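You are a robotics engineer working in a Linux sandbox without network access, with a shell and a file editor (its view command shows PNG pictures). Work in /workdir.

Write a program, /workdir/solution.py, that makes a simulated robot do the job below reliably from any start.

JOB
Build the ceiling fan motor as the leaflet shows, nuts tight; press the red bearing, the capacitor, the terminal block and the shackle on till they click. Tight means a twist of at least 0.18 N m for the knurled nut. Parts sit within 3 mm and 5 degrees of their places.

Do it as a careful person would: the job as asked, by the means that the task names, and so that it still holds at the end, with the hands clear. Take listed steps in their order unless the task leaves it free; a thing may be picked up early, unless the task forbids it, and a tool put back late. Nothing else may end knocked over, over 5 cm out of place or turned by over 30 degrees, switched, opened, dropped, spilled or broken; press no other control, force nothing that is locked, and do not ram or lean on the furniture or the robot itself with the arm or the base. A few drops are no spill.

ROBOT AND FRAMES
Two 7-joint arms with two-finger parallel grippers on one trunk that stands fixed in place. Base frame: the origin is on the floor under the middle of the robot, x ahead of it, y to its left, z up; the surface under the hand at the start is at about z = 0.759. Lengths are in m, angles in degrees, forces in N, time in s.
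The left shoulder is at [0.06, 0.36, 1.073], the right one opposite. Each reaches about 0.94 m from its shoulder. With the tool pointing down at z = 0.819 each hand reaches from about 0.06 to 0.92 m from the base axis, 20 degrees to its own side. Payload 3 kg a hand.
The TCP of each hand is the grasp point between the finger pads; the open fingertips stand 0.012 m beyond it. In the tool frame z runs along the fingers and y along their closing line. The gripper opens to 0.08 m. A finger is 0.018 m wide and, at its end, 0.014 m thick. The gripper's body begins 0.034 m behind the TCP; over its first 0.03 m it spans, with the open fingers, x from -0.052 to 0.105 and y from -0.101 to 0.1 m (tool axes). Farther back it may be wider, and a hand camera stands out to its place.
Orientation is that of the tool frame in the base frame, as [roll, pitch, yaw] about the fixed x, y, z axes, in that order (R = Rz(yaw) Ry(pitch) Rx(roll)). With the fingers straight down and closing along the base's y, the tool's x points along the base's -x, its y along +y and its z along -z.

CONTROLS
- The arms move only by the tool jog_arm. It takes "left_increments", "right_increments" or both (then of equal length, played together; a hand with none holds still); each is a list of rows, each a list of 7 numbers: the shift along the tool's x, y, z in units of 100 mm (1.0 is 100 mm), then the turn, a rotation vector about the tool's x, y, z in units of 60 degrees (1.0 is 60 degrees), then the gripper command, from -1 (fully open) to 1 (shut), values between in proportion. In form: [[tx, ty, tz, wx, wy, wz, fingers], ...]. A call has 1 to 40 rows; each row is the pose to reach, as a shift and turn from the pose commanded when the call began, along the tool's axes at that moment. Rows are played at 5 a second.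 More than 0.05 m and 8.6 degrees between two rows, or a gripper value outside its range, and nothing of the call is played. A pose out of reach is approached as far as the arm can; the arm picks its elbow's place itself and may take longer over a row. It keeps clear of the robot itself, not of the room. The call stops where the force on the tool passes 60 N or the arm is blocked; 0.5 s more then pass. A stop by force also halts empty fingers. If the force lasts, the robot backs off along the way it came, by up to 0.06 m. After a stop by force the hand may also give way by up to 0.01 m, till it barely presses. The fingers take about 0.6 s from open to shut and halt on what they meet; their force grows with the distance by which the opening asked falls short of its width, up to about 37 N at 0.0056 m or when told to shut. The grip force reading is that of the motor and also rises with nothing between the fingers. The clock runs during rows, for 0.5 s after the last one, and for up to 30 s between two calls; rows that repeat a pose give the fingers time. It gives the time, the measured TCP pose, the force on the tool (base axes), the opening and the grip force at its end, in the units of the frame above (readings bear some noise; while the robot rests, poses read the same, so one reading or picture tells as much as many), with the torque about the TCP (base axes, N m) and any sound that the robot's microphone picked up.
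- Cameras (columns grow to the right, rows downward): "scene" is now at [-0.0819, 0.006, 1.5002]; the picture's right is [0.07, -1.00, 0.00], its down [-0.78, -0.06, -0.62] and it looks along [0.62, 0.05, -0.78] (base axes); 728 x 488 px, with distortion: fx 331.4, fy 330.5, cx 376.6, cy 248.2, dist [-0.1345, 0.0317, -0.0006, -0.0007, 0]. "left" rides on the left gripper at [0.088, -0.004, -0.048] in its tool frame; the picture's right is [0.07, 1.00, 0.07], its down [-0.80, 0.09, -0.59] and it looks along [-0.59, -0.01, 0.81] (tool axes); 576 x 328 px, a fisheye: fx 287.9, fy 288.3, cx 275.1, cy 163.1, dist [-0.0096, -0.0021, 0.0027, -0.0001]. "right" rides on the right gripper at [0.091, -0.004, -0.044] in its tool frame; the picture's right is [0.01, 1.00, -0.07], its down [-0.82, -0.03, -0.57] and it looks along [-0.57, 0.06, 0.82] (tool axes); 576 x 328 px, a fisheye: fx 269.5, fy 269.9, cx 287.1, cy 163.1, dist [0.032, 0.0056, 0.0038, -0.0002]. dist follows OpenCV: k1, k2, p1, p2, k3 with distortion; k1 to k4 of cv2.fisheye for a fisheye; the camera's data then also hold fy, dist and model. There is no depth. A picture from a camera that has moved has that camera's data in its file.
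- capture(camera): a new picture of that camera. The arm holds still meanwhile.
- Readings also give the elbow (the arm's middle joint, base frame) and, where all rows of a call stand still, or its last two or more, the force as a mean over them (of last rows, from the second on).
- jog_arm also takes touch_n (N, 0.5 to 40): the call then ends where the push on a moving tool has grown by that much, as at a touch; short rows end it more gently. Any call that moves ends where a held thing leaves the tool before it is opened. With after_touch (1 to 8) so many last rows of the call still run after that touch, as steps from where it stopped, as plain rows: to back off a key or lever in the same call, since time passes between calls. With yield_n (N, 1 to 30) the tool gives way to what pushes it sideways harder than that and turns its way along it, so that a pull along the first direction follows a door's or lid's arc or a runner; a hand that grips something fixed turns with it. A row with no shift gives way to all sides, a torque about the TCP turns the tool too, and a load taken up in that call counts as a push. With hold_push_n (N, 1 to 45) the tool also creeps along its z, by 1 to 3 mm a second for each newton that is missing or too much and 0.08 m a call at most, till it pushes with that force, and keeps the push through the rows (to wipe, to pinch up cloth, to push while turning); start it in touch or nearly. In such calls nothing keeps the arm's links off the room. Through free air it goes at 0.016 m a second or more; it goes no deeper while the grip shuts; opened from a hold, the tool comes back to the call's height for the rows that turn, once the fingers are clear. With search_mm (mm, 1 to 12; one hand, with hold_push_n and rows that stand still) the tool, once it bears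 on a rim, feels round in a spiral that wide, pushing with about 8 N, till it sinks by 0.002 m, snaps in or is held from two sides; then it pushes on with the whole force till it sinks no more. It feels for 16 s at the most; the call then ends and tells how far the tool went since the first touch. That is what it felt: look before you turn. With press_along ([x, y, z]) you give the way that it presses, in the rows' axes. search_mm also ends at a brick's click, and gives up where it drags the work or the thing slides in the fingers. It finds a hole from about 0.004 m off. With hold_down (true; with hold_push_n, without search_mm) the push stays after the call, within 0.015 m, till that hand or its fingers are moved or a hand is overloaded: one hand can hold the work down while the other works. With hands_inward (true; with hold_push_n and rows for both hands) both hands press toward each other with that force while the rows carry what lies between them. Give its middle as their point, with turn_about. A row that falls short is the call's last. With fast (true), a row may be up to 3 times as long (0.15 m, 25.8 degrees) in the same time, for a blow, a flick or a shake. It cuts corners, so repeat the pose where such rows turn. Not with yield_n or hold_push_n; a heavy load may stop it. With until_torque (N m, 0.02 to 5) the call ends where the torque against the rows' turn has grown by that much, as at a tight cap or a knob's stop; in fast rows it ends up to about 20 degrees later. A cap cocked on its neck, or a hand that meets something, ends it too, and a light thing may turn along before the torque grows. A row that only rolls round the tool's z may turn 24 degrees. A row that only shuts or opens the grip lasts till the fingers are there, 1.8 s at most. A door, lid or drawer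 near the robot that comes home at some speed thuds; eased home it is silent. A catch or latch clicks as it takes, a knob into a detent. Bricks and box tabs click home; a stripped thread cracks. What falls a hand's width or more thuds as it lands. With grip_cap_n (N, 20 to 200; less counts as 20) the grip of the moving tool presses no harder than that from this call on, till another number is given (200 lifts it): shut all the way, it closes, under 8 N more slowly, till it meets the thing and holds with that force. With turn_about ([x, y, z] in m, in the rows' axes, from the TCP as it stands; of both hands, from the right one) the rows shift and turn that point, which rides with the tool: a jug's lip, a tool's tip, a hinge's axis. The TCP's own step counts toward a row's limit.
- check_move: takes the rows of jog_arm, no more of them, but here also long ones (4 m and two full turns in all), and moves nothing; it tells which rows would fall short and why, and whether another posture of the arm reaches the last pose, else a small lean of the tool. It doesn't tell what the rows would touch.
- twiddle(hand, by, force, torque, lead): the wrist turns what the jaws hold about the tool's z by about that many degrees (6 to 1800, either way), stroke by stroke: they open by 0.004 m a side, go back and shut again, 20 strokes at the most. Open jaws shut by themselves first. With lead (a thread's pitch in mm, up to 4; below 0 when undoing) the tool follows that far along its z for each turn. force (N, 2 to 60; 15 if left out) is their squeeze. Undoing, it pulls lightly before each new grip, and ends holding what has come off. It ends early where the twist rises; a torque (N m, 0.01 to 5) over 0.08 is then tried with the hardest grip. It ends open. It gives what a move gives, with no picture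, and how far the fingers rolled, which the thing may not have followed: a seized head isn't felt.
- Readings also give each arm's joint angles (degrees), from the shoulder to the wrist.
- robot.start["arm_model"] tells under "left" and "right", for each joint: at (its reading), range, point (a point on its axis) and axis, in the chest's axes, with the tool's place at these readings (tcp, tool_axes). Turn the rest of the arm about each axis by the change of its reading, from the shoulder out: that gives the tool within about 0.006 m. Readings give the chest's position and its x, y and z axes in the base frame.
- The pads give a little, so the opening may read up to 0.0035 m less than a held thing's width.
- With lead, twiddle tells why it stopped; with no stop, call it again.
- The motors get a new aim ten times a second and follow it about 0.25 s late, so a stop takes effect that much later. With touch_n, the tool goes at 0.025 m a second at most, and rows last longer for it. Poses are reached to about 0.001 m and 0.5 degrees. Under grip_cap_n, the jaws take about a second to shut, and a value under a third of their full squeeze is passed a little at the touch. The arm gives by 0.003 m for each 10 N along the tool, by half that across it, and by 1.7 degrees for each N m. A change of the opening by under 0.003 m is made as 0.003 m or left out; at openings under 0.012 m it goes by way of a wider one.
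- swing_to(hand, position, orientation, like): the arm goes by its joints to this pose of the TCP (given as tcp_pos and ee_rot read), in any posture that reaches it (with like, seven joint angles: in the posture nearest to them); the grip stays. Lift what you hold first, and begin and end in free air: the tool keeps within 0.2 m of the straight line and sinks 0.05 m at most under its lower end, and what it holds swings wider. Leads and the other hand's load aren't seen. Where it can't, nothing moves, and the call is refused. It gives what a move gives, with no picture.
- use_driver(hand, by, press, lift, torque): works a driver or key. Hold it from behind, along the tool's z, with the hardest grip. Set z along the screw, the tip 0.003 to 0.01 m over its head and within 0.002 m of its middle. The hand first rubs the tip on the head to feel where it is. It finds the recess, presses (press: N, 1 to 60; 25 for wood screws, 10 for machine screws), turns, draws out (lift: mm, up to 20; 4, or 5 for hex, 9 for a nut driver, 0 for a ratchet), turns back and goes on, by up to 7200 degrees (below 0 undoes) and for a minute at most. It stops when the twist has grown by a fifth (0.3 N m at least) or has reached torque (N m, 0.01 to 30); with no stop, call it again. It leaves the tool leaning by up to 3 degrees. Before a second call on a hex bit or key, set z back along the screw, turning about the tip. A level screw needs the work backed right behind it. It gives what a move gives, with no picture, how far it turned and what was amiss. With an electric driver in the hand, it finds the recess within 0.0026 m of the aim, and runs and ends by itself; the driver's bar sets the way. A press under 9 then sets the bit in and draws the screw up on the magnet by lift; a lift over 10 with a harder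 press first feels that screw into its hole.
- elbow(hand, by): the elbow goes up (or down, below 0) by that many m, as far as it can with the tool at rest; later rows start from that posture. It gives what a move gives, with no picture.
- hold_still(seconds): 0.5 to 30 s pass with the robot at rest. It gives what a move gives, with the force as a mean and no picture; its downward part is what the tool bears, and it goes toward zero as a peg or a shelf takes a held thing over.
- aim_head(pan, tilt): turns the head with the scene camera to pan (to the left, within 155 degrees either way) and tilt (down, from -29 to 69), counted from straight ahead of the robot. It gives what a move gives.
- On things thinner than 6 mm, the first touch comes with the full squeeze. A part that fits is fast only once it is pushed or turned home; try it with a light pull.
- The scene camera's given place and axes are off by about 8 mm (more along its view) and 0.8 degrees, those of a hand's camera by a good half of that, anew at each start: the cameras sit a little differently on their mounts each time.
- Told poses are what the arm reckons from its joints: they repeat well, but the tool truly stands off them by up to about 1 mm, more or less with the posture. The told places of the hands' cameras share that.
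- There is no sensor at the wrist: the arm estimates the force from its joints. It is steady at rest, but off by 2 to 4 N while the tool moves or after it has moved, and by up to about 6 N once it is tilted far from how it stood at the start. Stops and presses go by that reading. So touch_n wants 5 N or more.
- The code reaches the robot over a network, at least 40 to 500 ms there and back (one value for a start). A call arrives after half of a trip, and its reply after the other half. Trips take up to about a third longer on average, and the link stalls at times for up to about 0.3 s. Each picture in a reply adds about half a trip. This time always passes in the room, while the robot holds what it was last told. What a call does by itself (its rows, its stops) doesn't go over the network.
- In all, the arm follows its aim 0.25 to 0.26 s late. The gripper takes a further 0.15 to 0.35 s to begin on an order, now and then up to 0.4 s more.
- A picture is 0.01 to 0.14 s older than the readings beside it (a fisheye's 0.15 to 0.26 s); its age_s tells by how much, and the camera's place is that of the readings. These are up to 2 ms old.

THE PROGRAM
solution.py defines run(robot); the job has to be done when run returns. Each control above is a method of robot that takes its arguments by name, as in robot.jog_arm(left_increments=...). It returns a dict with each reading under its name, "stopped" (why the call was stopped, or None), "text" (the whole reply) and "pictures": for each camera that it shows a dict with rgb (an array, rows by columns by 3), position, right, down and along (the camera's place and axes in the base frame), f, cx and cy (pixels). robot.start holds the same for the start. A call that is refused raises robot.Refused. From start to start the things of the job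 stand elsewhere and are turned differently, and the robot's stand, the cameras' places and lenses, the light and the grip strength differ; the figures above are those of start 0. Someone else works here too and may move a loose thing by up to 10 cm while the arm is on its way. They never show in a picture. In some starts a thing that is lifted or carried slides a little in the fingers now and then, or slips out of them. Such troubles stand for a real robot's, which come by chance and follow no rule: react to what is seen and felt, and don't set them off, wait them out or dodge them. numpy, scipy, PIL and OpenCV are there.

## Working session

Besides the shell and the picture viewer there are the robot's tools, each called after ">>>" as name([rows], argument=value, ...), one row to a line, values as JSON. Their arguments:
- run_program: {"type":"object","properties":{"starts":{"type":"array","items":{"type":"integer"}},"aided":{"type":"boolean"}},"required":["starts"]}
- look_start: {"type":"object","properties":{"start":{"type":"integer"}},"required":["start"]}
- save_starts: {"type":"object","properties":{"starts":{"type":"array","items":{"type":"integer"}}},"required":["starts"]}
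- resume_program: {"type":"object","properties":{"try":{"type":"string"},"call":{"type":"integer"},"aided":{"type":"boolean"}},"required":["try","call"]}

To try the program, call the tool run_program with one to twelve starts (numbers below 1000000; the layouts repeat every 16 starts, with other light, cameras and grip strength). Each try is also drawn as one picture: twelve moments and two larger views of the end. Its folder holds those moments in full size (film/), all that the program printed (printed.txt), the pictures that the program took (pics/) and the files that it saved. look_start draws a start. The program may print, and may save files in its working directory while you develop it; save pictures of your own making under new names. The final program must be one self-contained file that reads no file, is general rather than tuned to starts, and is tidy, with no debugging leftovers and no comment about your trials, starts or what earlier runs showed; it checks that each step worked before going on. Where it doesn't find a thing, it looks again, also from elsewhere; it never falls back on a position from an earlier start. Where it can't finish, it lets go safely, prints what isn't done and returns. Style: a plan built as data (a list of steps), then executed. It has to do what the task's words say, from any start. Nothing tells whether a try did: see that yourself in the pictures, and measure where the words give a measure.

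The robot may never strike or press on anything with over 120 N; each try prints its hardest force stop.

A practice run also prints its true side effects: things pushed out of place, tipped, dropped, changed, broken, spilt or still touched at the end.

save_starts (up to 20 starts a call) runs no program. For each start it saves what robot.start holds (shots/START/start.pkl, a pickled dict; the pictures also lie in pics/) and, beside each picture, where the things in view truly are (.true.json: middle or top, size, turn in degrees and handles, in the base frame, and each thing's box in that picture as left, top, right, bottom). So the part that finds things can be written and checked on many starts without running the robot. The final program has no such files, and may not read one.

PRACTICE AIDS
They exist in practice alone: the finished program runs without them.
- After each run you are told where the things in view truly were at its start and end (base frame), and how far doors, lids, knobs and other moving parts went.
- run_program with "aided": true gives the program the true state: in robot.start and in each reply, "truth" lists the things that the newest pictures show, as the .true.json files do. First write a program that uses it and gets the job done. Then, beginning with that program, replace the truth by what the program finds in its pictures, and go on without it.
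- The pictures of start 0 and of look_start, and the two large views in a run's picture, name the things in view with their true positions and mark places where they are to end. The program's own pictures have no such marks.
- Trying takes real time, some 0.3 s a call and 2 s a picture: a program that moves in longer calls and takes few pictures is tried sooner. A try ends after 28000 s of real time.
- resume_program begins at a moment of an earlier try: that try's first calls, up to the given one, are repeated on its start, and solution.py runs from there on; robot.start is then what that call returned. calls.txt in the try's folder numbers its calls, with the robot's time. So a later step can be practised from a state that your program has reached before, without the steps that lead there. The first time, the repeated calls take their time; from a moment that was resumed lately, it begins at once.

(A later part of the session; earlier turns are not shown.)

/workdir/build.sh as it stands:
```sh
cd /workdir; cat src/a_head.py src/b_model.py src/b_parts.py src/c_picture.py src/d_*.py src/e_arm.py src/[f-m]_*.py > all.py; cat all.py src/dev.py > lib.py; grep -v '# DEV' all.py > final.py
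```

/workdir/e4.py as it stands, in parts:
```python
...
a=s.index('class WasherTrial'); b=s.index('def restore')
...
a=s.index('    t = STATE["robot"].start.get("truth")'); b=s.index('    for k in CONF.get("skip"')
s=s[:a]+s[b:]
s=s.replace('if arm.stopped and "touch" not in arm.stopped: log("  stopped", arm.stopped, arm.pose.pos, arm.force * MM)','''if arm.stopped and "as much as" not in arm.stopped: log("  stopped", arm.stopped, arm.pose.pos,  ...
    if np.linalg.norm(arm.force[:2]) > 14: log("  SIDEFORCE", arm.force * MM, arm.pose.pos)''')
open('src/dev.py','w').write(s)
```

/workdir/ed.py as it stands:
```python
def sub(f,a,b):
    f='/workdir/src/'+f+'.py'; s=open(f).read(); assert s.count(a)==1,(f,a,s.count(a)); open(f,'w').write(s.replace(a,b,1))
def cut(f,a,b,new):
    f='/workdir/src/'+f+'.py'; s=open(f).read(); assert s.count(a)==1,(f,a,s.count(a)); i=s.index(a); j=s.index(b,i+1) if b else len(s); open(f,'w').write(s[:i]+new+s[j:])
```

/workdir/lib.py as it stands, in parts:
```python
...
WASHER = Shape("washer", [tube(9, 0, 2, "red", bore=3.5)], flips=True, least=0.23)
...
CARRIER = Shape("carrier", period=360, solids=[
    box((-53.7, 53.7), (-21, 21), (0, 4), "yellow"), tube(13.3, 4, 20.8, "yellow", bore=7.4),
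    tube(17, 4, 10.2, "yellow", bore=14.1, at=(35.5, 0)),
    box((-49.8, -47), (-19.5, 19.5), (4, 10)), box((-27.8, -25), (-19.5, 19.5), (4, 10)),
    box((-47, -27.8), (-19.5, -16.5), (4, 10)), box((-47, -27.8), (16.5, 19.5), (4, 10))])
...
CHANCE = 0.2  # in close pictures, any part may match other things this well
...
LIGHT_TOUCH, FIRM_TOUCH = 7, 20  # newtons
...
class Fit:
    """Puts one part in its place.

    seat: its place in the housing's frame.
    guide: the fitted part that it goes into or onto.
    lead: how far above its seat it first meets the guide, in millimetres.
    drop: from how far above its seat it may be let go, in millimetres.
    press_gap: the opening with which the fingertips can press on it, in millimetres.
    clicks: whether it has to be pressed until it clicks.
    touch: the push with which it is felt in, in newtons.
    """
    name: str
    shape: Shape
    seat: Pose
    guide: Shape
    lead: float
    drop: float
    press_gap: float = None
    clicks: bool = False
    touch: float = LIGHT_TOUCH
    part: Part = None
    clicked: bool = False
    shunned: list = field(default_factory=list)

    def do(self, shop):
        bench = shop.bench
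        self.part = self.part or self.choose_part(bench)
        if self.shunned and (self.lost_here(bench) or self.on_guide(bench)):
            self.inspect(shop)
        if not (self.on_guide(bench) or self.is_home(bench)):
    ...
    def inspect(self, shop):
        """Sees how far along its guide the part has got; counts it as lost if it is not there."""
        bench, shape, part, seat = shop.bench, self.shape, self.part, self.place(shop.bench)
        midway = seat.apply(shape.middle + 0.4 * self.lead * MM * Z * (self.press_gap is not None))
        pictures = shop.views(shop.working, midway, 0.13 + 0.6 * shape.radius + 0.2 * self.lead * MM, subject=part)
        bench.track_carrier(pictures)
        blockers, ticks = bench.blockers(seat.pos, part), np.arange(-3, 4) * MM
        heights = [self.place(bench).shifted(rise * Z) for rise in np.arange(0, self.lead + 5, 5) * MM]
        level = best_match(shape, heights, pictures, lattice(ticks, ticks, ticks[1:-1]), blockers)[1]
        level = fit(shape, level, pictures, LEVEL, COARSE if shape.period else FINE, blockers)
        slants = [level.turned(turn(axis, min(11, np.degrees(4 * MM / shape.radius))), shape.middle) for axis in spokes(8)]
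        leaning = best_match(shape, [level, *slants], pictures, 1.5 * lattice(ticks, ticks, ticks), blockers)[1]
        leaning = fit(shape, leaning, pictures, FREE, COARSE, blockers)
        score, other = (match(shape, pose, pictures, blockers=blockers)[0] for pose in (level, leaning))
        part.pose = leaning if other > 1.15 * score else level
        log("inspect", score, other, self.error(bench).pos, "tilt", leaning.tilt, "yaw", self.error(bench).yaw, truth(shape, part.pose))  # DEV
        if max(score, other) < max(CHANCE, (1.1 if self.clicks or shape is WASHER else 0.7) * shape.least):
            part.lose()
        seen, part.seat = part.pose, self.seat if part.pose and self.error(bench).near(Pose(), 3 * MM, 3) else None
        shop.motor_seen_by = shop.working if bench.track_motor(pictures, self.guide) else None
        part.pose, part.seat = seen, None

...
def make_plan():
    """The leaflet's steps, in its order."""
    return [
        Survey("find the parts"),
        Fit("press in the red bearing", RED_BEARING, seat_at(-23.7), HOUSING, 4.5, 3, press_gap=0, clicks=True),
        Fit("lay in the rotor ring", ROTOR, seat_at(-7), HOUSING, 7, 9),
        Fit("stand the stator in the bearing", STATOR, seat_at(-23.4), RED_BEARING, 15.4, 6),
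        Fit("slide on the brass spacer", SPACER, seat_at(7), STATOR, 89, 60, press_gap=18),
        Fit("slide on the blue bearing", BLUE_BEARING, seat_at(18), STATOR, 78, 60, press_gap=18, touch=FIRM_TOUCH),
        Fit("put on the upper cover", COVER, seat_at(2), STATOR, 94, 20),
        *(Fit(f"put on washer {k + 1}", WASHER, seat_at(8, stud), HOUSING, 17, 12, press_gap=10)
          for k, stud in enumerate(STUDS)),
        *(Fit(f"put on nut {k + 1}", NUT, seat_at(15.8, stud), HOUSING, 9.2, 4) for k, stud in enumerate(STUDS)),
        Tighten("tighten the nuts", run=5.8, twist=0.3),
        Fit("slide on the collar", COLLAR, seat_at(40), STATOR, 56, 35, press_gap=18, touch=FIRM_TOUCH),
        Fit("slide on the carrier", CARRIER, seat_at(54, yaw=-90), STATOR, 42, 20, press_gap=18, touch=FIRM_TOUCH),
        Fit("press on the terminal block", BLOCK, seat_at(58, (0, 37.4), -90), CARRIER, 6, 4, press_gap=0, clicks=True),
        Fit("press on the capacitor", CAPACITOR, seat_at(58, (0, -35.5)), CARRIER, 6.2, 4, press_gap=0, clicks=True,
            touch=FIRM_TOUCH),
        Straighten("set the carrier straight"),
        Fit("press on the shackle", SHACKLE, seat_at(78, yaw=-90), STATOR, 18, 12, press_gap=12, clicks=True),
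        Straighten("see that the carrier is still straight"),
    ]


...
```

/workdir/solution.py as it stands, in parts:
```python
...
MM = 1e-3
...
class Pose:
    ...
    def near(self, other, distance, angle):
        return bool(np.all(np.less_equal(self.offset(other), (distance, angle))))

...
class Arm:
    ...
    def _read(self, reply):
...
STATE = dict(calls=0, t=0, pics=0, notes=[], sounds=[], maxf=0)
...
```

```bash
cd /workdir && cat > e7.py <<'E'
from ed import *
sub('j_steps','''max(CHANCE, (1.1 if self.clicks or shape is WASHER else 0.7) * shape.least):''','''self.seen:''')
sub('j_steps','''    touch: the push with which it is felt in, in newtons.
''','''    touch: the push with which it is felt in, in newtons.
    seen: the lowest match with the pictures that counts as seeing it there.
''')
sub('j_steps','''    touch: float = LIGHT_TOUCH
''','''    touch: float = LIGHT_TOUCH
    seen: float = CHANCE
''')
sub('m_plan','''HOUSING, 4.5, 3, press_gap=0, clicks=True),''','''HOUSING, 4.5, 3, press_gap=0, clicks=True, seen=0.37),''')
sub('m_plan','''RED_BEARING, 15.4, 6),''','''RED_BEARING, 15.4, 6, seen=0.26),''')
sub('m_plan','''STATOR, 89, 60, press_gap=18),''','''STATOR, 89, 60, press_gap=18, seen=0.14),''')
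sub('m_plan','''HOUSING, 17, 12, press_gap=10)''','''HOUSING, 17, 12, press_gap=10, seen=0.27)''')
sub('m_plan','''(0, 37.4), -90), CARRIER, 6, 4, press_gap=0, clicks=True),''','''(0, 37.4), -90), CARRIER, 6, 4, press_gap=0, clicks=True,
            seen=0.31),''')
sub('j_steps','''        seen, part.seat = part.pose, self.seat if''','''        found, part.seat = part.pose, self.seat if''')
sub('j_steps','''        part.pose, part.seat = seen, None''','''        part.pose, part.seat = found, None''')
E
PYTHONPATH=. python e7.py && ./d.sh None; cat src/g_grasp.py; for r in 100 110; do sh lg.sh 052_start$r | grep -E "TROUBLE|plan (terminal|capac|shack)" | cut -c1-150; done
```

```text
# ------------------------------------------------------------------------- grasps

@dataclass
class Grasp:
    """A way to hold a part: the tool's pose in the part's frame, and the width between the pads.

    grounded: whether the fingertips have to be set down on what the part lies on.
    sweep: how far one pad pushes the part along the tool's y before the other pad meets it.
    play: how much less than the width the opening may read.
    """
    tool: Pose
    width: float
    cost: float
    grounded: bool = False
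    sweep: float = 0.0
    play: float = 4 * MM

    @property
    def shut(self):
        """The tool's pose in the part's frame once both pads are on it."""
        return self.tool @ Pose(-self.sweep * Y)


def pinches(width, low, pitches, best=0, yaws=(0,), depth=9, off_axis=0.0, cost=0):
    """Grasps across a part's axis, in millimetres. The pads reach down to low and past the axis by depth."""
    grasps = []
    for yaw, pitch in itertools.product(yaws, pitches):
        rot = turn(Z, yaw) @ turn(Y, pitch) @ DOWN
        pinch = np.array([0, off_axis, low + depth * abs(rot[2, 2])]) * MM + HALF_PAD * abs(rot[2, 0]) * Z
        tool = Pose(pinch + rot @ (0, 0, depth * MM - FINGERTIP), rot)
        grasps.append(Grasp(tool, width * MM, cost + 0.15 * abs(pitch - best)))
    return grasps


def washer_pinches(below, cost, pitches, rolls=(0,), sweeps=(0,), yaws=(0,)):
    """Grasps of a washer near the pads' low corners, with both tips at least that many millimetres below it.

    Rolling the hand, or turning it askew over the middle of the washer's stick, keeps its body off the motor.
    """
    grasps = []
    for pitch, roll, sweep, yaw in itertools.product(pitches, rolls, sweeps, yaws):
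        rot = turn(X, roll) @ turn(Y, pitch) @ DOWN
        tips = sweep * MM * Y - (below * MM + WASHER.radius * abs(rot[2, 1])) * Z
        tool = Pose(tips + rot @ ((4.5 if below > 0 else 6.5) * MM * np.sign(pitch), 0, -FINGERTIP), rot)
        price = cost + 0.1 * abs(pitch) + roll ** 2 / 4 + abs(sweep) / 2
        grasps.append(Grasp(Pose(rot=turn(Z, yaw)) @ tool, 2 * WASHER.radius, price, below < 0, sweep * MM))
    return grasps


SLIGHT, STEEP = (0, 15, -15, 30, -30), (0, 15, -15, 30, -30, 45, -45, 60, -60, 75, -75, 90, -90)
FINELY, SWEEPS = (*SLIGHT, 8, -8, 22, -22), (0, 2.4, -2.4)
GRASPS = {
    RED_BEARING: pinches(35, 4.5, STEEP[:7], depth=4),
    ROTOR: pinches(11.5, 1.5, SLIGHT[:3], yaws=(0, 180), off_axis=70.25),
    STATOR: pinches(14, 95, SLIGHT),
    SPACER: pinches(23, 2.5, STEEP[:7]),
    BLUE_BEARING: pinches(35, 2, STEEP[:7]),
    COVER: pinches(46, 21.5, (*SLIGHT, 45), best=45, yaws=range(0, 90, 15)),
    WASHER: (washer_pinches(4.5, 0, SLIGHT, [0], SWEEPS) + washer_pinches(3, 4, FINELY, (0, 4, -4), SWEEPS)
             + washer_pinches(1.8, 12, FINELY, (0, 4, -4), SWEEPS, yaws=(0, 5))
             + washer_pinches(0.8, 30, FINELY, (0, 4, -4, 7, -7, 9.5, -9.5), SWEEPS) + washer_pinches(-0.9, 40, SLIGHT[:3])),
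    NUT: pinches(25, 10.5, (*STEEP, -40), depth=7),
    COLLAR: pinches(32, 4, STEEP[:7], depth=7),
    CARRIER: pinches(26.6, 7, SLIGHT, yaws=(0, 180), depth=7) + pinches(26.6, 12, SLIGHT, yaws=(90, 270), depth=5, cost=8),
    BLOCK: pinches(31.4, 7.5, STEEP, depth=5) + pinches(17.6, 7.5, STEEP, yaws=(90,), depth=5, cost=2),
    CAPACITOR: pinches(27, 15, SLIGHT[:3], depth=9) + pinches(27, 26, STEEP, depth=6, cost=3),
    SHACKLE: pinches(29, 33, STEEP, yaws=(90,), depth=5) + pinches(25, 33, STEEP, depth=5, cost=4),
}

# Clearance round the hand in millimetres, the room beside each pad, and the cost of working that close.
CLOSENESS = ((6, 8.5 * MM, 0), (3, 5.5 * MM, 5), (1, 3.5 * MM, 20))


def makeshift_grasps(bench, part):
    """Ways to pinch a part however it lies, with the fingertips as low as its surroundings let them go."""
    cleared, body, grasps = bench.surroundings(part, without=part), np.vstack([solid.surface(12 * MM) for solid in HAND]), []
    skin = part.pose.apply(thinned(part.shape.fine_skin, 2000))
    lengthwise = heading(part.pose.rot[:, 0 if abs(part.pose.rot[2, 0]) < 0.3 and part.shape.period else 2])
    if part.shape is WASHER:  # leaning pads reach so thin a thing only with their low corners
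        leans = ((0, 0), (0, 5), (0, -5), (15, 5.3), (-15, -5.3), (30, 3), (-30, -3))
        margin, stances = 1, [(pitch, aside, share) for pitch, aside in leans for share in (0, -1, 1)]
    else:
        offsets = ((0, 0), (0, -1), (0, 1), (-5, 0), (5, 0))
        margin, stances = 3, [(pitch, aside, share) for pitch in (*SLIGHT, 45, 52, 59) for aside, share in offsets]
    for yaw, (pitch, aside, share) in itertools.product(range(0, 360, 15), stances):
        rot = turn(Z, lengthwise + yaw) @ turn(Y, pitch) @ DOWN
        across = (skin - part.middle) @ rot[:, 1]
        width = round(np.ptp(across), 3)
        if width > min(np.ptp(skin @ turn(Z, other) @ rot[:, 1]) for other in (-30, -15, 15, 30)) + 2 * MM:
            continue
        sweep = share * max(0.0, (WIDEST - width) / 2 - 3.5 * MM)
        tool = Pose(part.middle + rot @ (aside * MM, (across.min() + across.max()) / 2 + sweep, -4 * MM), rot)
        fingers = np.vstack([finger_points(gap) for gap in np.linspace(width, width + 2 * abs(sweep) + 11 * MM, 4)])
        lacks = [cleared.depth(tool.apply(fingers)).max() + 0.5 * MM, cleared.depth(tool.apply(body), margin).max() + 2 * MM]
        lack = max(0.0, *lacks)
        tool = tool.shifted(lack * Z)
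        between = tool.local(skin) + sweep * Y
        between = between[(np.abs(between[:, 0]) < HALF_PAD) & (np.abs(between[:, 2] - 3 * MM) < HALF_PAD)]
        ends = [between[side * between[:, 1] > width / 2 - (3 * MM if part.shape.period else 0.03 * width)] for side in (-1, 1)]
        if width < WIDEST - 18 * MM and all(map(len, ends)):
            skew = angle_between(ends[1].mean(0) - ends[0].mean(0), Y)
            cost = 0.5 * skew + (0.5 if part.shape is WASHER else 0.1) * abs(pitch) + 0.5 * abs(aside) + lack / MM + 15 * abs(share)
            grasp = Grasp(part.pose.inverse() @ tool, width, cost, lacks[0] == lack > 4 * MM, sweep, max(4 * MM, width / 4))
            grasps += [grasp] * int(skew < 15)
    return grasps


def tipping(tool, grasp):
    """The poses through which a hand that holds the rotor ring by its wall tips it up on its far edge."""
    centre = grasp.tool.inverse().pos
    side = np.sign(centre[1])
    return [tool @ Pose().turned(turn(X, side * angle), centre + side * ROTOR.radius * Y) for angle in range(0, 61, 3)]


@dataclass
class Transfer:
    """How a part gets to a goal.

    spin: the part's end pose in the goal's frame.
    rise: how far above the goal the hand has to let go.
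    """
    arm: Arm
    grasp: Grasp
    opening: float
    goal: Pose
    spin: Pose
    rise: float


def within_reach(bench, arm, tool, margin=10):
    """Whether the arm gets there on its own side of the bench, with its elbow clear of the wall."""
    angles = arm.kinematics.solve(tool, margin) if bench.frame.local(tool.pos)[1] * arm.inward < 0.19 else None
    if angles is None or (arm.side == "right" and angles[4] > 65):  # rather than twist more, it would swing its elbow out
        return False
    shoulder, _, _, elbow, wrist, *_ = (bench.wall_gap(point[None]) for point in arm.kinematics.forward(angles)[1])
    return elbow > min(0.13, shoulder - 0.02) and wrist > 0.09


def plan_transfer(bench, arms, part, goals, drop, shunned, makeshift=None):
    """The easiest way to take a part and let it go at most drop above one of the goals, or None.

    shunned: tool poses at which taking it or putting it down has not worked.
    makeshift: grasps to use in place of the part's own, where it only has to be moved or turned over.
    """
    grasps, spins = (makeshift, [Pose()]) if makeshift else (GRASPS[part.shape], part.shape.spins)
    crowded, cleared, emptied = bench.surroundings(part), bench.surroundings(part, without=part), bench.relief(without=part)
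    perched = np.median(cleared.depth(part.pose.pos + (part.shape.radius + 5 * MM) * spokes(24))) < -2 * MM

    def effort(arm, tool):
        return arm.strain(tool) + 6 * sum(tool.near(other, 30 * MM, 25) for other in shunned)

    def toppling(grasp, tool):
        """A cost for pinching a perched washer where it would hardly stay on its stick."""
        footing = part.pose.pos + grasp.sweep * tool.rot[:, 1] + 2 * MM * spokes(8)
        return (3 + 20 * abs(grasp.sweep) / MM) * (cleared.depth(footing).min() < -4 * MM)

    def for_taking(arm, grasp, tool):
        clearance = -cleared.depth(tool.apply(finger_points(grasp.width))).max() if tool.axis[2] < -0.3 else 0
        if clearance > 0 and (makeshift or not (grasp.grounded and perched)):
            for margin, slack, cost in CLOSENESS:
                opening = min(WIDEST, grasp.width + 2 * (abs(grasp.sweep) + slack))
                hand = tool.apply(arm.outline(opening))
                if crowded.depth(hand, margin).max() < 0 and bench.wall_gap(hand) > 4 * margin * MM:
                    risk = toppling(grasp, tool) if perched and part.shape is WASHER else 0
                    yield cost + risk + effort(arm, tool) + 0.03 * (180 - tool.tilt), opening
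                    return

    def for_leaving(arm, grasp, tool):
        hand = tool.apply(arm.outline(grasp.width + 7 * MM))
        for margin, _, cost in CLOSENESS if tool.axis[2] < 0.1 and bench.wall_gap(hand) > 30 * MM else ():
            rise = max(0.0, emptied.depth(hand, margin).max())
            if rise <= drop:
                yield cost + effort(arm, tool) + 2 * rise / drop, rise
                return

    def can_tip(arm, grasp, tool):
        poses = tipping(tool, grasp)
        hand = np.vstack([pose.apply(arm.body) for pose in poses[2:]])
        clear = emptied.depth(hand, 6).max() < 0 and bench.wall_gap(hand) > 30 * MM
        return clear and all(within_reach(bench, arm, poses[-1].shifted(rise * Z), 20) for rise in (0, 0.12))

    def options(arm, grasp):
        grips = [(spin, spin @ grasp.tool) for spin in spins]
        takes = [(*take, spin, part.pose @ grip) for spin, grip in grips for take in for_taking(arm, grasp, part.pose @ grip)]
        leaves = [(*leave, goal, spin, goal @ spin @ grasp.shut) for goal in goals if takes for spin in spins
                  for leave in for_leaving(arm, grasp, goal @ spin @ grasp.shut)]
        for (take_cost, opening, first, start), (leave_cost, rise, goal, second, end) in itertools.product(takes, leaves):
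            twist = start.offset(end)[1] * (1 if part.shape is STATOR else 0.02)
            transfer = Transfer(arm, replace(grasp, tool=first @ grasp.tool), opening, goal, second @ first.inverse(), rise)
            yield grasp.cost + take_cost + leave_cost + twist, transfer, start, end

    def workable(arm, grasp, start, end):
        if part.heavy and not (can_tip(arm, grasp, start) and can_tip(arm, grasp, end)):
            return False
        return (reaches(bench, arm, start, 2 if part.shape is WASHER else 10)
                and reaches(bench, arm, end) and reaches(bench, arm, end.shifted(0.1 * Z)))

    reaches, least, best = lru_cache(maxsize=None)(within_reach), np.inf, None
    for grasp, arm in itertools.product(sorted(grasps, key=lambda grasp: grasp.cost), arms):
        if grasp.cost >= least:
            break
        for cost, transfer, start, end in sorted(options(arm, grasp), key=lambda option: option[0]):
            if cost < least and workable(arm, grasp, start, end):
                least, best = cost, transfer
                note = ("plan", part.shape.name, arm.side, "cost", cost, "pitch", 180 - grasp.tool.tilt, "open", transfer.opening / MM, "yaws", start.yaw - 180, end.yaw - 180, "tilts", 180 - start.tilt, 180 - end.tilt, "rise", transfer.rise / MM, "base", float(grasp.cost), "sweep", grasp.sweep / MM)  # DEV
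    if best: log(*note)  # DEV
    return best


def plan_detour(bench, arms, part, shunned):
    """A transfer to a free spot that brings a part a quarter turn nearer to upright, or else into a handier lie; or None.

    Where the hand cannot get low enough for the whole turn, the part is let go leaning and falls the rest of the way.
    """
    lie, upended = part.pose, part.pose.tilt > 135
    leans = (0, 6, 12, 22) if upended else (0, 15, 30) if part.shape.height < 20 * MM else (0, 6, 12)
    headings = lie.yaw + np.arange(0, 360, 90) if upended else [heading(lie.axis)]
    ways = [[turn(Y, tilt - lie.tilt) @ turn(Z, -way) @ lie.rot for way in headings]
            for tilt in (*(90 * upended + lean for lean in leans if lean < lie.tilt), lie.tilt)]
    kinds, cleared = (None, makeshift_grasps(bench, part)), bench.relief(without=part)

    def handy(goal):
        """Whether the part will stand there, or lie so that a leaning hand can take it by its top."""
        tool = Pose(goal.apply(part.shape.middle) + 10 * MM * Z, turn(Z, heading(goal.axis)) @ turn(Y, 48) @ DOWN)
        hand = tool.apply(arms[0].body)
        roomy = cleared.depth(hand, 12).max() < 0 and bench.wall_gap(hand) > 30 * MM
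        return goal.tilt < 40 or (roomy and any(within_reach(bench, arm, tool, 15) for arm in arms))

    for rots, spot, grasps in itertools.product((*ways, None), bench.free_spots(part), kinds):
        goals = [part.shape.lying(turn(Z, yaw) @ rot, spot) for rot in rots or [lie.rot] for yaw in (0, 45, -45, 90, -90)]
        goals = list(filter(handy, goals)) if rots else goals
        transfer = goals and plan_transfer(bench, arms, part, goals, (3 if lie.tilt > 20 else 8) * MM, shunned, grasps)
        if transfer:
            return transfer
    return None


def hindrance(bench, arms, part):
    """A loose neighbour that keeps the hands from a part."""
    others = [other for other in bench.known(without=part) if other.shape in KIT and not other.seat]
    for other in sorted(others, key=lambda other: np.linalg.norm(other.middle - part.middle) - other.shape.radius)[:3]:
        tidied = copy.copy(bench)
        tidied.parts = [p for p in bench.parts if p is not other]
        if plan_detour(tidied, arms, part, ()) and plan_detour(bench, arms, other, ()):
            return other
    raise Trouble(f"there is no way to grip the {part.shape.name}")


 651 948 p128 TROUBLE put on nut 2 the left arm did not get through (stopped in row 5 (left hand): the held thing left the tool; the commanded pose is
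1126 1905 p200 plan terminal block right cost 27.21 pitch 60.00 open 42.00 yaws -207.53 -270.00 tilts 30.00 45.00 rise 0.00 base 14.83 sweep 0.00
1153 1949 p204 plan terminal block right cost 12.15 pitch 165.00 open 35.00 yaws -176.19 -225.00 tilts 15.00 53.00 rise 0.00 base 3.21 sweep 0.00
1180 2004 p208 plan terminal block right cost 20.64 pitch 75.00 open 34.60 yaws -224.05 -225.00 tilts 15.00 60.00 rise 1.31 base 13.25 sweep 0.00
1206 2047 p212 plan terminal block right cost 25.23 pitch 31.00 open 48.00 yaws -316.67 -270.00 tilts 59.00 16.00 rise 0.68 base 19.91 sweep 0.00
1220 2074 p214 TROUBLE press on the terminal block the terminal block would not come to lie right ['attempt', 'do', 'fetch']
1227 2083 p216 plan terminal block right cost 5.68 pitch 0.00 open 48.40 yaws -270.01 -276.30 tilts 0.00 0.00 rise 0.00 base 0.00 sweep 0.00
1279 2158 p225 plan capacitor right cost 19.52 pitch 60.00 open 44.00 yaws -215.06 -295.00 tilts 30.00 60.00 rise 0.00 base 12.00 sweep 0.00
1306 2201 p229 plan capacitor right cost 2.79 pitch 0.00 open 44.00 yaws -310.97 -306.96 tilts 0.00 0.00 rise 0.00 base 0.00 sweep 0.00
1360 2278 p240 plan shackle right cost 15.84 pitch 75.00 open 46.00 yaws -271.10 -315.00 tilts 15.00 75.00 rise 0.00 base 11.25 sweep 0.00
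1387 2317 p244 plan shackle right cost 5.78 pitch 0.00 open 46.00 yaws -313.78 -3.48 tilts 0.00 0.00 rise 0.00 base 0.00 sweep 0.00
1056 1825 p183 plan terminal block right cost 8.03 pitch 15.00 open 48.40 yaws -290.77 -265.35 tilts 15.00 15.00 rise 0.00 base 2.25 sweep 0.00
1093 1878 p190 plan capacitor right cost 17.21 pitch 60.00 open 44.00 yaws -262.73 -320.00 tilts 30.00 60.00 rise 0.00 base 12.00 sweep 0.00
1103 1896 p192 TROUBLE press on the capacitor the right arm did not get through (stopped in row 18 (right hand): the held thing left the tool; the com
1126 1948 p199 plan capacitor right cost 21.71 pitch 60.00 open 38.00 yaws -282.31 -345.00 tilts 30.00 60.00 rise 0.00 base 12.00 sweep 0.00
1149 1987 p203 plan capacitor right cost 24.51 pitch 45.00 open 44.00 yaws -337.10 -220.00 tilts 45.00 45.00 rise 1.52 base 9.75 sweep 0.00
1172 2026 p207 plan capacitor right cost 2.72 pitch 0.00 open 44.00 yaws -304.07 -297.46 tilts 0.00 0.00 rise 0.00 base 0.00 sweep 0.00
1216 2092 p216 plan shackle right cost 6.65 pitch 90.00 open 71.00 yaws -39.17 -270.00 tilts 15.00 15.00 rise 0.00 base 1.99 sweep 0.00
1219 2107 p217 TROUBLE press on the shackle the shackle seems to have moved ['attempt', 'do', 'fetch', 'move', 'take']
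1232 2127 p221 plan shackle right cost 6.78 pitch 90.00 open 71.00 yaws -39.44 -270.00 tilts 15.00 15.00 rise 0.00 base 1.99 sweep 0.00
1254 2171 p225 plan shackle right cost 21.35 pitch 75.00 open 46.00 yaws -179.53 -315.00 tilts 15.00 75.00 rise 0.00 base 11.25 sweep 0.00
1277 2212 p229 plan shackle right cost 4.76 pitch 0.00 open 46.00 yaws -315.06 -355.65 tilts 0.00 0.00 rise 0.00 base 0.00 sweep 0.00
```

```bash
cd /workdir && cat d.sh; ./d.sh 4 052_start109 3
```

```text
# usage: d.sh [stop] [run n]   (dev build; with run n prints the call to resume from)
cd /workdir; ./build.sh; cp lib.py solution.py
echo "CONF['stop']=${1:-None}" >> solution.py
if [ -n "$2" ]; then echo "CONF['resume']=('$2',$3)" >> solution.py
t=$(grep "==== done $3 " runs/$2/log.txt | awk '{print $1}'); e=$(tail -1 runs/$2/log.txt | awk '{print $1}'); c=$(tail -1 runs/$2/calls.txt | awk '{print $1}')
grep -q " END " runs/$2/log.txt && t=$((t+c-e))
echo "CONF['call']=$t" >> solution.py; echo resume at $t; fi
resume at 227
```

>>> resume_program(try="052_start109", call=227)

```text
start 109: the program ran to its end; ended at 454 s after 71 calls; force stops 1, the hardest at 60 N; side effects: none; picture: runs/053_start109/film.png
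truly, at the start (base frame, m): rotor ring middle [0.564, -0.187, 0.78], turned -87.0 degrees; rewound stator middle [0.576, -0.358, 0.832], turned -87.0 degrees; brass spacer middle [0.447, -0.256, 0.778], turned -87.0 degrees; blue sealed bearing middle [0.445, -0.201, 0.777], turned -87.0 degrees; upper motor cover middle [0.4, 0.368, 0.791], turned -82.0 degrees; red fibre washer middle [0.509, 0.232, 0.78], turned 179.0 degrees; red fibre washer middle [0.511, 0.189, 0.78], turned -19.0 degrees; red fibre washer middle [0.464, 0.229, 0.78], turned -8.0 degrees; red fibre washer middle [0.457, 0.187, 0.78], turned -29.0 degrees; black nylon collar middle [0.47, -0.433, 0.779], turned -144.0 degrees; capacitor carrier middle [0.372, -0.2, 0.791], turned -87.0 degrees; red sealed bearing middle [0.442, -0.141, 0.777], turned -87.0 degrees; knurled nut middle [0.392, 0.222, 0.783], turned -108.0 degrees; knurled nut middle [0.298, 0.102, 0.775], turned 172.0 degrees; knurled nut middle [0.314, 0.234, 0.783], turned -177.0 degrees; knurled nut middle [0.305, 0.02, 0.775], turned 102.0 degrees
truly, at the end (base frame, m): rotor ring middle [0.44, 0.019, 0.815], turned -86.0 degrees; rewound stator middle [0.44, 0.019, 0.851], turned -87.0 degrees; brass spacer middle [0.448, -0.256, 0.778], turned -87.0 degrees; blue sealed bearing middle [0.445, -0.201, 0.777], turned -87.0 degrees; upper motor cover middle [0.4, 0.368, 0.791], turned -82.0 degrees; red fibre washer middle [0.509, 0.232, 0.78], turned 179.0 degrees; red fibre washer middle [0.511, 0.189, 0.78], turned -19.0 degrees; red fibre washer middle [0.464, 0.229, 0.78], turned -8.0 degrees; red fibre washer middle [0.457, 0.187, 0.78], turned -29.0 degrees; black nylon collar middle [0.471, -0.433, 0.779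], turned -144.0 degrees; capacitor carrier middle [0.372, -0.2, 0.791], turned -87.0 degrees; red sealed bearing middle [0.439, 0.019, 0.795], turned -88.0 degrees; knurled nut middle [0.392, 0.222, 0.783], turned -108.0 degrees; knurled nut middle [0.298, 0.102, 0.775], turned 172.0 degrees; knurled nut middle [0.314, 0.234, 0.783], turned -177.0 degrees; knurled nut middle [0.305, 0.02, 0.775], turned 102.0 degrees
stand the stator in the bearing: the right arm did not get through (stopped in row 5 (right hand): the held thing left the tool; the commanded pose is now the measured one)
The motor is built.
sounds | notes [] | maxF 16 pics 16 cpu 42
```

```bash
cd /workdir; ./d.sh 11 052_start106 9; sed -i "s/CONF\['call'\]=.*/CONF['call']=473/" solution.py; tail -3 solution.py; grep -n "def restore" -A28 src/dev.py; sh lg.sh 052_start109 | awk '$1>=160 && $1<=180' | cut -c1-120
```

```text
resume at 448
CONF['stop']=11
CONF['resume']=('052_start106',9)
CONF['call']=473
59:def restore(shop, plan):
60-    for k in CONF.get("skip", ()): plan[k - 1].do = lambda shop: None
61-    if CONF["resume"]:
62-        name, n = CONF["resume"]
63-        fresh = shop
64-        shop, calls = U_(open("/workdir/runs/%s/ck%d.pkl" % (name, n), "rb")).load()
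65-        for a, b in zip([shop, *shop.arms], [fresh, *fresh.arms]): a.__dict__ = {**b.__dict__, **a.__dict__}
66-        for a, b in zip(shop.arms, fresh.arms): a.body = b.body
67-        if not hasattr(shop.bench, "furniture"): shop.bench.furniture = old_furniture(name)
68-        STATE["calls"] += CONF.get("call", calls)
69-        for p in shop.bench.known(): p.pose = Pose(p.pose.pos, Rotation.from_matrix(p.pose.rot).as_matrix())
70-        for a in shop.arms: a._read(STATE["robot"].start)
71-        return shop, plan[n:]
72-    return shop, plan
73-def summary(shop):
74-    log("END", [(p.shape.name, (p.middle * 1000).round(1).tolist()) for p in shop.bench.fitted()][:1])
75-    print("sounds", *STATE["sounds"], "| notes", STATE["notes"][:12], "| maxF %.0f pics %d cpu %.0f" % (STATE["maxf"], STATE["pics"], time.process_time()))
76-class Counting:
77-    def __init__(self, robot): self._r = robot
78-    def __getattr__(self, k):
79-        v = getattr(self._r, k)
80-        if k in ("start", "Refused"): return v
81-        def call(*a, **kw):
82-            STATE["calls"] += 1
83-            r = v(*a, **kw)
84-            if r.get("truth"): STATE["truth"] = r["truth"]
85-            return r
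86-        return call
87-_run = run
 165 240 p42 inspect 0.78 0.78 (0.3 0.0 1.9) tilt 1.00 yaw 0.31 
 165 240 p42 motor 0.62 0.17 (439.3 18.9 813.9) 2.55
 169 248 p42 press 12.40 1.40 (-2.6 -2.7) (0.4 -0.2) (-0.0 -0.0 -10.0) 
 170 249 p42 press 16.80 1.40 (-3.7 -4.3) (0.4 -0.2) (0.0 -0.0 -10.0) 
 171 251 p42 press 21.70 1.30 (-5.3 -5.4) (0.4 -0.1) (0.0 -0.0 -10.0) 
 172 252 p42 press 25.10 1.30 (-4.0 -4.1) (0.4 -0.2) (0.0 0.0 -10.0) 
 173 253 p42 press 27.40 1.30 (-4.4 -4.8) (0.4 -0.1) (0.0 0.0 -10.0) 
 174 254 p42 press 32.00 1.20 (-5.8 -6.1) (0.4 -0.1) (0.0 -0.0 -10.0) 
 175 256 p42 press 36.90 1.20 (-7.1 -7.5) (0.4 -0.1) (0.0 -0.0 -10.0) 
 176 257 p42 press 40.80 1.10 (-8.1 -6.7) (0.5 -0.1) (0.1 0.0 -10.0) 
 177 258 p42 ~ ['heard: snap']
 177 258 p42 press 43.50 0.30 (-8.9 -7.4) (-0.1 -0.3) (0.0 0.0 -10.0) heard: snap
```

>>> resume_program(try="052_start106", call=473)

```text
start 106: the program ran to its end; ended at 726 s after 28 calls; force stops 0; side effects: cf nut2 on the floor; picture: runs/054_start106/film.png
truly, at the start (base frame, m): rotor ring middle [0.551, -0.125, 0.785], turned -84.0 degrees; rewound stator middle [0.572, -0.294, 0.837], turned -84.0 degrees; brass spacer middle [0.438, -0.2, 0.783], turned -84.0 degrees; blue sealed bearing middle [0.433, -0.145, 0.782], turned -84.0 degrees; upper motor cover middle [0.36, 0.444, 0.797], turned 87.0 degrees; red fibre washer middle [0.484, 0.284, 0.787], turned 173.0 degrees; red fibre washer middle [0.482, 0.236, 0.787], turned 4.0 degrees; red fibre washer middle [0.437, 0.275, 0.787], turned 165.0 degrees; red fibre washer middle [0.439, 0.226, 0.787], turned -179.0 degrees; black nylon collar middle [0.375, -0.339, 0.784], turned 12.0 degrees; capacitor carrier middle [0.359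, -0.148, 0.796], turned -84.0 degrees; red sealed bearing middle [0.426, -0.085, 0.782], turned -84.0 degrees; knurled nut middle [0.339, 0.279, 0.789], turned -12.0 degrees; knurled nut middle [0.374, 0.233, 0.789], turned -30.0 degrees; knurled nut middle [0.255, 0.258, 0.78], turned 47.0 degrees; knurled nut middle [0.317, 0.211, 0.789], turned 117.0 degrees
truly, at the end (base frame, m): rewound stator middle [0.415, 0.074, 0.856], turned -84.0 degrees; upper motor cover middle [0.414, 0.074, 0.84], turned 96.0 degrees; red fibre washer middle [0.486, 0.017, 0.828], turned 135.0 degrees; red fibre washer middle [0.398, 0.241, 0.785], turned -17.0 degrees; red fibre washer middle [0.344, 0.132, 0.828], turned 121.0 degrees; red fibre washer middle [0.351, 0.236, 0.787], turned 170.0 degrees; black nylon collar middle [0.375, -0.339, 0.784], turned 12.0 degrees; capacitor carrier middle [0.359, -0.148, 0.796], turned -84.0 degrees; knurled nut middle [0.262, 0.308, 0.789], turned -23.0 degrees; knurled nut middle [0.282, 0.232, 0.789], turned 55.0 degrees; knurled nut middle [0.228, 0.245, 0.789], turned 106.0 degrees; can capacitor middle [0.355, -0.369, 0.791], turned 62.0 degrees; terminal block middle [0.332, -0.311, 0.787], turned -80.0 degrees; hanging shackle middle [0.452, -0.247, 0.79], turned 91.0 degrees; motor parts board middle [0.485, -0.215, 0.782], turned -84.0 degrees; ceiling fan leaflet middle [0.822, -0.215, 0.901], turned -84.0 degrees
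put on washer 3: the left arm did not get through (None)
put on washer 3: there is no way for the left arm
put on washer 3: there is no way for the left arm
put on washer 3: there is no way for the left arm
put on washer 3: there is no way for the left arm
put on washer 3: there is no way for the left arm
put on washer 3: there is no way for the left arm
put on washer 3: there is no way for the left arm
put on washer 3: there is no way for the left arm
put on washer 3: there is no way for the left arm
put on washer 3: there is no way for the left arm
put on washer 3: there is no way for the left arm
The left hand could not be parked: there is no way for the left arm
The right hand could not be parked: there is no way for the left arm
Not done: put on washer 3; put on washer 4; put on nut 1; put on nut 2; put on nut 3; put on nut 4; tighten the nuts; slide on the collar; slide on the carrier; press on the terminal block; press on the capacitor; set the carrier straight; press on the shackle; see that the carrier is still straight
sounds 477:thud, thud | notes ['483:check_move left hand would fall short: r', '484:check_move left hand would fall short: r', '485:check_move left hand would fall short: r', '486:check_move left hand would fall short: r', '487:check_move left hand would fall short: r', '488:check_move left hand would fall short: r', '489:check_move left hand would fall short: r', '490:check_move left hand would fall short: r', '491:check_move left hand would fall short: r', '492:check_move left hand would fall short: r', '493:check_move left hand would fall short: r', '498:check_move left hand would fall short: r'] | maxF 7 pics 2 cpu 12
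```

```bash
cd /workdir && W=260 sh lg.sh 054_start106 | head -8; sed -n '474,484p' runs/054_start106/calls.txt | cut -c1-160; sed -n '/^class Arm/,$p' src/e_arm.py
```

```text
 477 696 p2 ~ ['heard: thud, thud']
 477 696 p2 TROUBLE put on washer 3 the left arm did not get through (None) ['attempt', 'do', 'fetch', 'examine', 'views', 'travel']
 483 707 p2 check_move left hand would fall short: row 4, 5, 6, 7, 8, 9, 10, 11, 12, 13, 14 (row 4: joint 2, 7 at its end (1 is at the shoulder); short by 0.007 m and 3.0 degrees; another posture of the arm reaches the last pose)
 483 707 p2 TROUBLE put on washer 3 there is no way for the left arm ['attempt', 'do', 'fetch', 'examine', 'views', 'travel']
 484 707 p2 check_move left hand would fall short: row 3, 4, 5, 6, 7, 8, 9, 10 (row 3: joint 2, 7 at its end (1 is at the shoulder); short by 0.028 m and 11.0 degrees; another posture of the arm reaches the last pose)
 484 707 p2 TROUBLE put on washer 3 there is no way for the left arm ['attempt', 'do', 'fetch', 'examine', 'views', 'travel']
 485 707 p2 check_move left hand would fall short: row 5, 6, 7, 8, 9, 10, 11, 12, 13, 14, 15, 16, 17 (row 5: joint 2, 7 at its end (1 is at the shoulder); short by 0.017 m and 5.0 degrees; another posture of the arm reaches the last pose)
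 485 707 p2 TROUBLE put on washer 3 there is no way for the left arm ['attempt', 'do', 'fetch', 'examine', 'views', 'travel']
474 691.5 s capture
475 691.6 s capture
476 692.2 s check_move
477 696.3 s jog_arm
478 699.7 s jog_arm
479 702.1 s jog_arm
480 704.0 s jog_arm
481 705.8 s jog_arm
482 707.1 s jog_arm
483 707.2 s check_move
484 708.1 s check_move
class Arm:
    """One arm with its gripper and hand camera."""

    def __init__(self, robot, side):
        start = robot.start
        self.robot, self.side, self.rows_name = robot, side, f"{side}_increments"
        self.inward = 1 if side == "right" else -1
        chest = Pose(start["chest position"], np.transpose(start["chest axes"]))
        self.kinematics = Kinematics(start["arm_model"][side], chest)
        self.mount_error, self.white, self.heard = Pose(), np.ones(3), ""
        self._read(start)
        self.aim, self.opening = self.pose, WIDEST
        self.told_mount = self.pose.inverse() @ self.look().told
        camera = box((-14, 14), (-14, 14), (-31, -3)).moved(self.told_mount)
        self.body = np.vstack([solid.surface(6 * MM) for solid in (*HAND, camera)])

    def _read(self, reply):
        def reading(name):
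            return np.array(reply[f"{self.side}_{name}"], float)

        self.pose = Pose(reading("tcp_pos"), Rotation.from_euler("xyz", reading("ee_rot"), degrees=True).as_matrix())
        self.force, self.torque = reading("force"), reading("wrist_torque")
        self.gap, self.squeeze, self.angles = float(reading("finger_gap")), float(reading("grip_force")), reading("joint angles")
        self.stopped = reply["stopped"]
        self.heard += " ".join(line for line in reply["text"].splitlines() if "heard" in line)
        self.reply = reply  # DEV
        log_reply(self)  # DEV

    @property
    def mount(self):
        """The camera's pose in the tool frame."""
        return self.told_mount @ self.mount_error

    def outline(self, gap):
        """Points all over the hand at an opening, in the tool frame."""
        return np.vstack([finger_points(gap), self.body])

    def strain(self, tool):
        """A cost that grows as a tool pose departs from the arm's easiest."""
        out = tool.pos - self.kinematics.shoulder
        easiest = Pose(rot=turn(Z, heading(out) + 20 * self.inward) @ DOWN)
        return (tool.offset(easiest)[1] / 70) ** 2 + 40 * max(0.0, np.linalg.norm(out[:2]) - 0.5)

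    def look(self):
        data = self.robot.capture(camera=self.side)["pictures"][self.side]
        picture = Picture(data, self.mount_error, self.pose, self.gap, self.white)
        log_picture(self, picture, data)  # DEV
        return picture

    def _rows(self, poses, openings):
        """As many of the poses as one call takes, as its rows."""
        rows = []
        for pose, opening in zip(poses[:40], openings):
            step = self.aim.inverse() @ pose
            swing = turn_vector(step.rot)
            if np.linalg.norm(swing) > 170:
                break
            rows.append(np.r_[step.pos * 10, swing / 60, np.clip(1 - 2 * opening / WIDEST, -1, 1)].round(3).tolist())
        return rows

    def can_follow(self, poses):
        rows = self._rows(poses[::-1][::len(poses) // 20 + 1][::-1], itertools.repeat(self.opening))
        reply = self.robot.check_move(**{self.rows_name: rows})
        if "short" in reply["text"]: log("check_move", reply["text"])  # DEV
        return "short" not in reply["text"]

    def follow(self, poses, openings=None, **options):
        """Plays poses as rows, each with its opening if these are given; tells whether all were played."""
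        openings = openings or [self.opening] * len(poses)
        while poses:
            rows = self._rows(poses, openings)
            self._read(self.robot.jog_arm(**{self.rows_name: rows}, **options))
            last, self.opening = np.array(rows[-1]), openings[len(rows) - 1]
            poses, openings = poses[len(rows):], openings[len(rows):]
            self.aim = self.aim @ Pose(last[:3] / 10, turn(last[3:6], 60))
            if self.stopped or not self.aim.near(self.pose, 22 * MM, 4):
                self.aim = self.pose.shifted(-0.3 * MM * self.force[2] * Z * (self.force[2] > 5))
                return False
        return True

    def move(self, goal, stride=40 * MM, **options):
        """Goes straight to a pose."""
        return self.follow(line(self.aim, goal, stride) + [goal], **options)

    def settle(self, goal, within=0.35 * MM):
        """Goes to a pose in free air; since the arm ends a little differently each time, until it is that close."""
        self.move(goal, 10 * MM)
        for side in spokes(7)[3 * np.arange(7) % 7]:
            miss = self.pose.pos - goal.pos
            if np.linalg.norm(miss * (1, 1, 0.4)) < within:
                break
            self.aim = self.aim.shifted(0.5 * miss)
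            self.follow([goal.shifted(1.5 * MM * side)] * 2 + [goal])

    def grip(self, opening):
        self.opening = opening
        self.follow([self.aim] * 2)

    def swing(self, goal, angles):
        """Goes to a pose by the joints, into the posture of those angles; tells whether it could."""
        euler = Rotation.from_matrix(goal.rot).as_euler("xyz", degrees=True)
        try:
            self._read(self.robot.swing_to(hand=self.side, position=goal.pos.tolist(),
                                           orientation=euler.tolist(), like=angles.tolist()))
        except self.robot.Refused:
            log("NOTE", "swing refused", sys.exc_info()[1])  # DEV
            return False
        self.aim = self.pose
        if np.abs(self.angles - angles)[[1, 3, 4, 5, 6]].max() > 8 or not self.pose.near(goal, 2 * MM, 1): log("NOTE", "swing off", (self.angles - angles) * MM, self.pose.offset(goal))  # DEV
        if self.stopped:
            raise Trouble(f"the {self.side} arm was stopped ({self.stopped})")
        return True


@lru_cache(maxsize=64)
def finger_points(gap):
    return np.vstack([solid.surface(3 * MM) for solid in finger_solids(gap)])


def line(start, goal, stride, swing=7.5):
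    """Evenly spaced poses from just after start to goal."""
    shift, spin = goal.pos - start.pos, turn_vector(goal.rot @ start.rot.T)
    count = int(max(1, np.ceil(np.linalg.norm(shift) / stride), np.ceil(np.linalg.norm(spin) / swing)))
    return [start.shifted(shift * k / count).turned(turn(spin, k / count)) for k in range(1, count + 1)]


def paced(path, stride):
    """Rows along a chain of poses, about a stride apart, that begin and end gently."""
    fine = [pose for a, b in zip(path, path[1:]) for pose in line(a, b, stride / 8, 1.0)]
    rows = [path[0]]
    for k, (pose, following) in enumerate(zip(fine, fine[1:])):
        share = min(1.0, 0.3 + min(k, len(fine) - k) / 20)
        if not rows[-1].near(following, share * stride, share * 8):
            rows.append(pose)
    return rows[1:] + [path[-1]] * 2
```

```bash
cd /workdir && cat > e8.py <<'E'
from ed import *
sub('dev','''        for a in shop.arms: a._read(STATE["robot"].start)
''','''        for a in shop.arms:
            a._read(STATE["robot"].start)
            if not a.aim.near(a.pose, 3 * MM, 2): a.aim, a.opening = a.pose, a.gap
''')
E
PYTHONPATH=. python e8.py; ./d.sh 11 052_start106 9; sed -i "s/CONF\['call'\]=.*/CONF['call']=473/" solution.py; tail -3 solution.py
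```

```text
resume at 448
CONF['stop']=11
CONF['resume']=('052_start106',9)
CONF['call']=473
```

>>> resume_program(try="052_start106", call=473)

```text
start 106: the program ran to its end; ended at 849 s after 102 calls; force stops 0; side effects: none; picture: runs/055_start106/film.png
truly, at the start (base frame, m): rotor ring middle [0.551, -0.125, 0.785], turned -84.0 degrees; rewound stator middle [0.572, -0.294, 0.837], turned -84.0 degrees; brass spacer middle [0.438, -0.2, 0.783], turned -84.0 degrees; blue sealed bearing middle [0.433, -0.145, 0.782], turned -84.0 degrees; upper motor cover middle [0.36, 0.444, 0.797], turned 87.0 degrees; red fibre washer middle [0.484, 0.284, 0.787], turned 173.0 degrees; red fibre washer middle [0.482, 0.236, 0.787], turned 4.0 degrees; red fibre washer middle [0.437, 0.275, 0.787], turned 165.0 degrees; red fibre washer middle [0.439, 0.226, 0.787], turned -179.0 degrees; black nylon collar middle [0.375, -0.339, 0.784], turned 12.0 degrees; capacitor carrier middle [0.359, -0.148, 0.796], turned -84.0 degrees; red sealed bearing middle [0.426, -0.085, 0.782], turned -84.0 degrees; knurled nut middle [0.339, 0.279, 0.789], turned -12.0 degrees; knurled nut middle [0.374, 0.233, 0.789], turned -30.0 degrees; knurled nut middle [0.255, 0.258, 0.78], turned 47.0 degrees; knurled nut middle [0.317, 0.211, 0.789], turned 117.0 degrees
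truly, at the end (base frame, m): rewound stator middle [0.415, 0.074, 0.856], turned -84.0 degrees; upper motor cover middle [0.414, 0.074, 0.84], turned 96.0 degrees; red fibre washer middle [0.486, 0.017, 0.828], turned 135.0 degrees; red fibre washer middle [0.472, 0.146, 0.828], turned -47.0 degrees; red fibre washer middle [0.344, 0.132, 0.828], turned 121.0 degrees; red fibre washer middle [0.357, 0.003, 0.828], turned 31.0 degrees; black nylon collar middle [0.375, -0.339, 0.784], turned 12.0 degrees; capacitor carrier middle [0.359, -0.148, 0.796], turned -84.0 degrees; knurled nut middle [0.339, 0.278, 0.789], turned -12.0 degrees; knurled nut middle [0.373, 0.232, 0.789], turned -31.0 degrees; knurled nut middle [0.255, 0.258, 0.78], turned 47.0 degrees; knurled nut middle [0.316, 0.21, 0.789], turned 116.0 degrees; can capacitor middle [0.355, -0.369, 0.791], turned 62.0 degrees; terminal block middle [0.332, -0.311, 0.787], turned -80.0 degrees; hanging shackle middle [0.452, -0.247, 0.79], turned 91.0 degrees; wound stator middle [0.609, 0.466, 0.91], turned 137.0 degrees
truly, parts that move: right start button slides from 0 (shut) to 4 (open) mm: -0 at the start, -0 to -0 on the way, -0 at the end
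put on washer 3: the fingers missed the washer
The motor is built.
sounds | notes [] | maxF 6 pics 19 cpu 22
```

```bash
cd /workdir && ./d.sh None && tail -2 solution.py && rm -rf src_056 && cp -r src src_056
```

```text
    _run(STATE["robot"])
CONF['stop']=None
```

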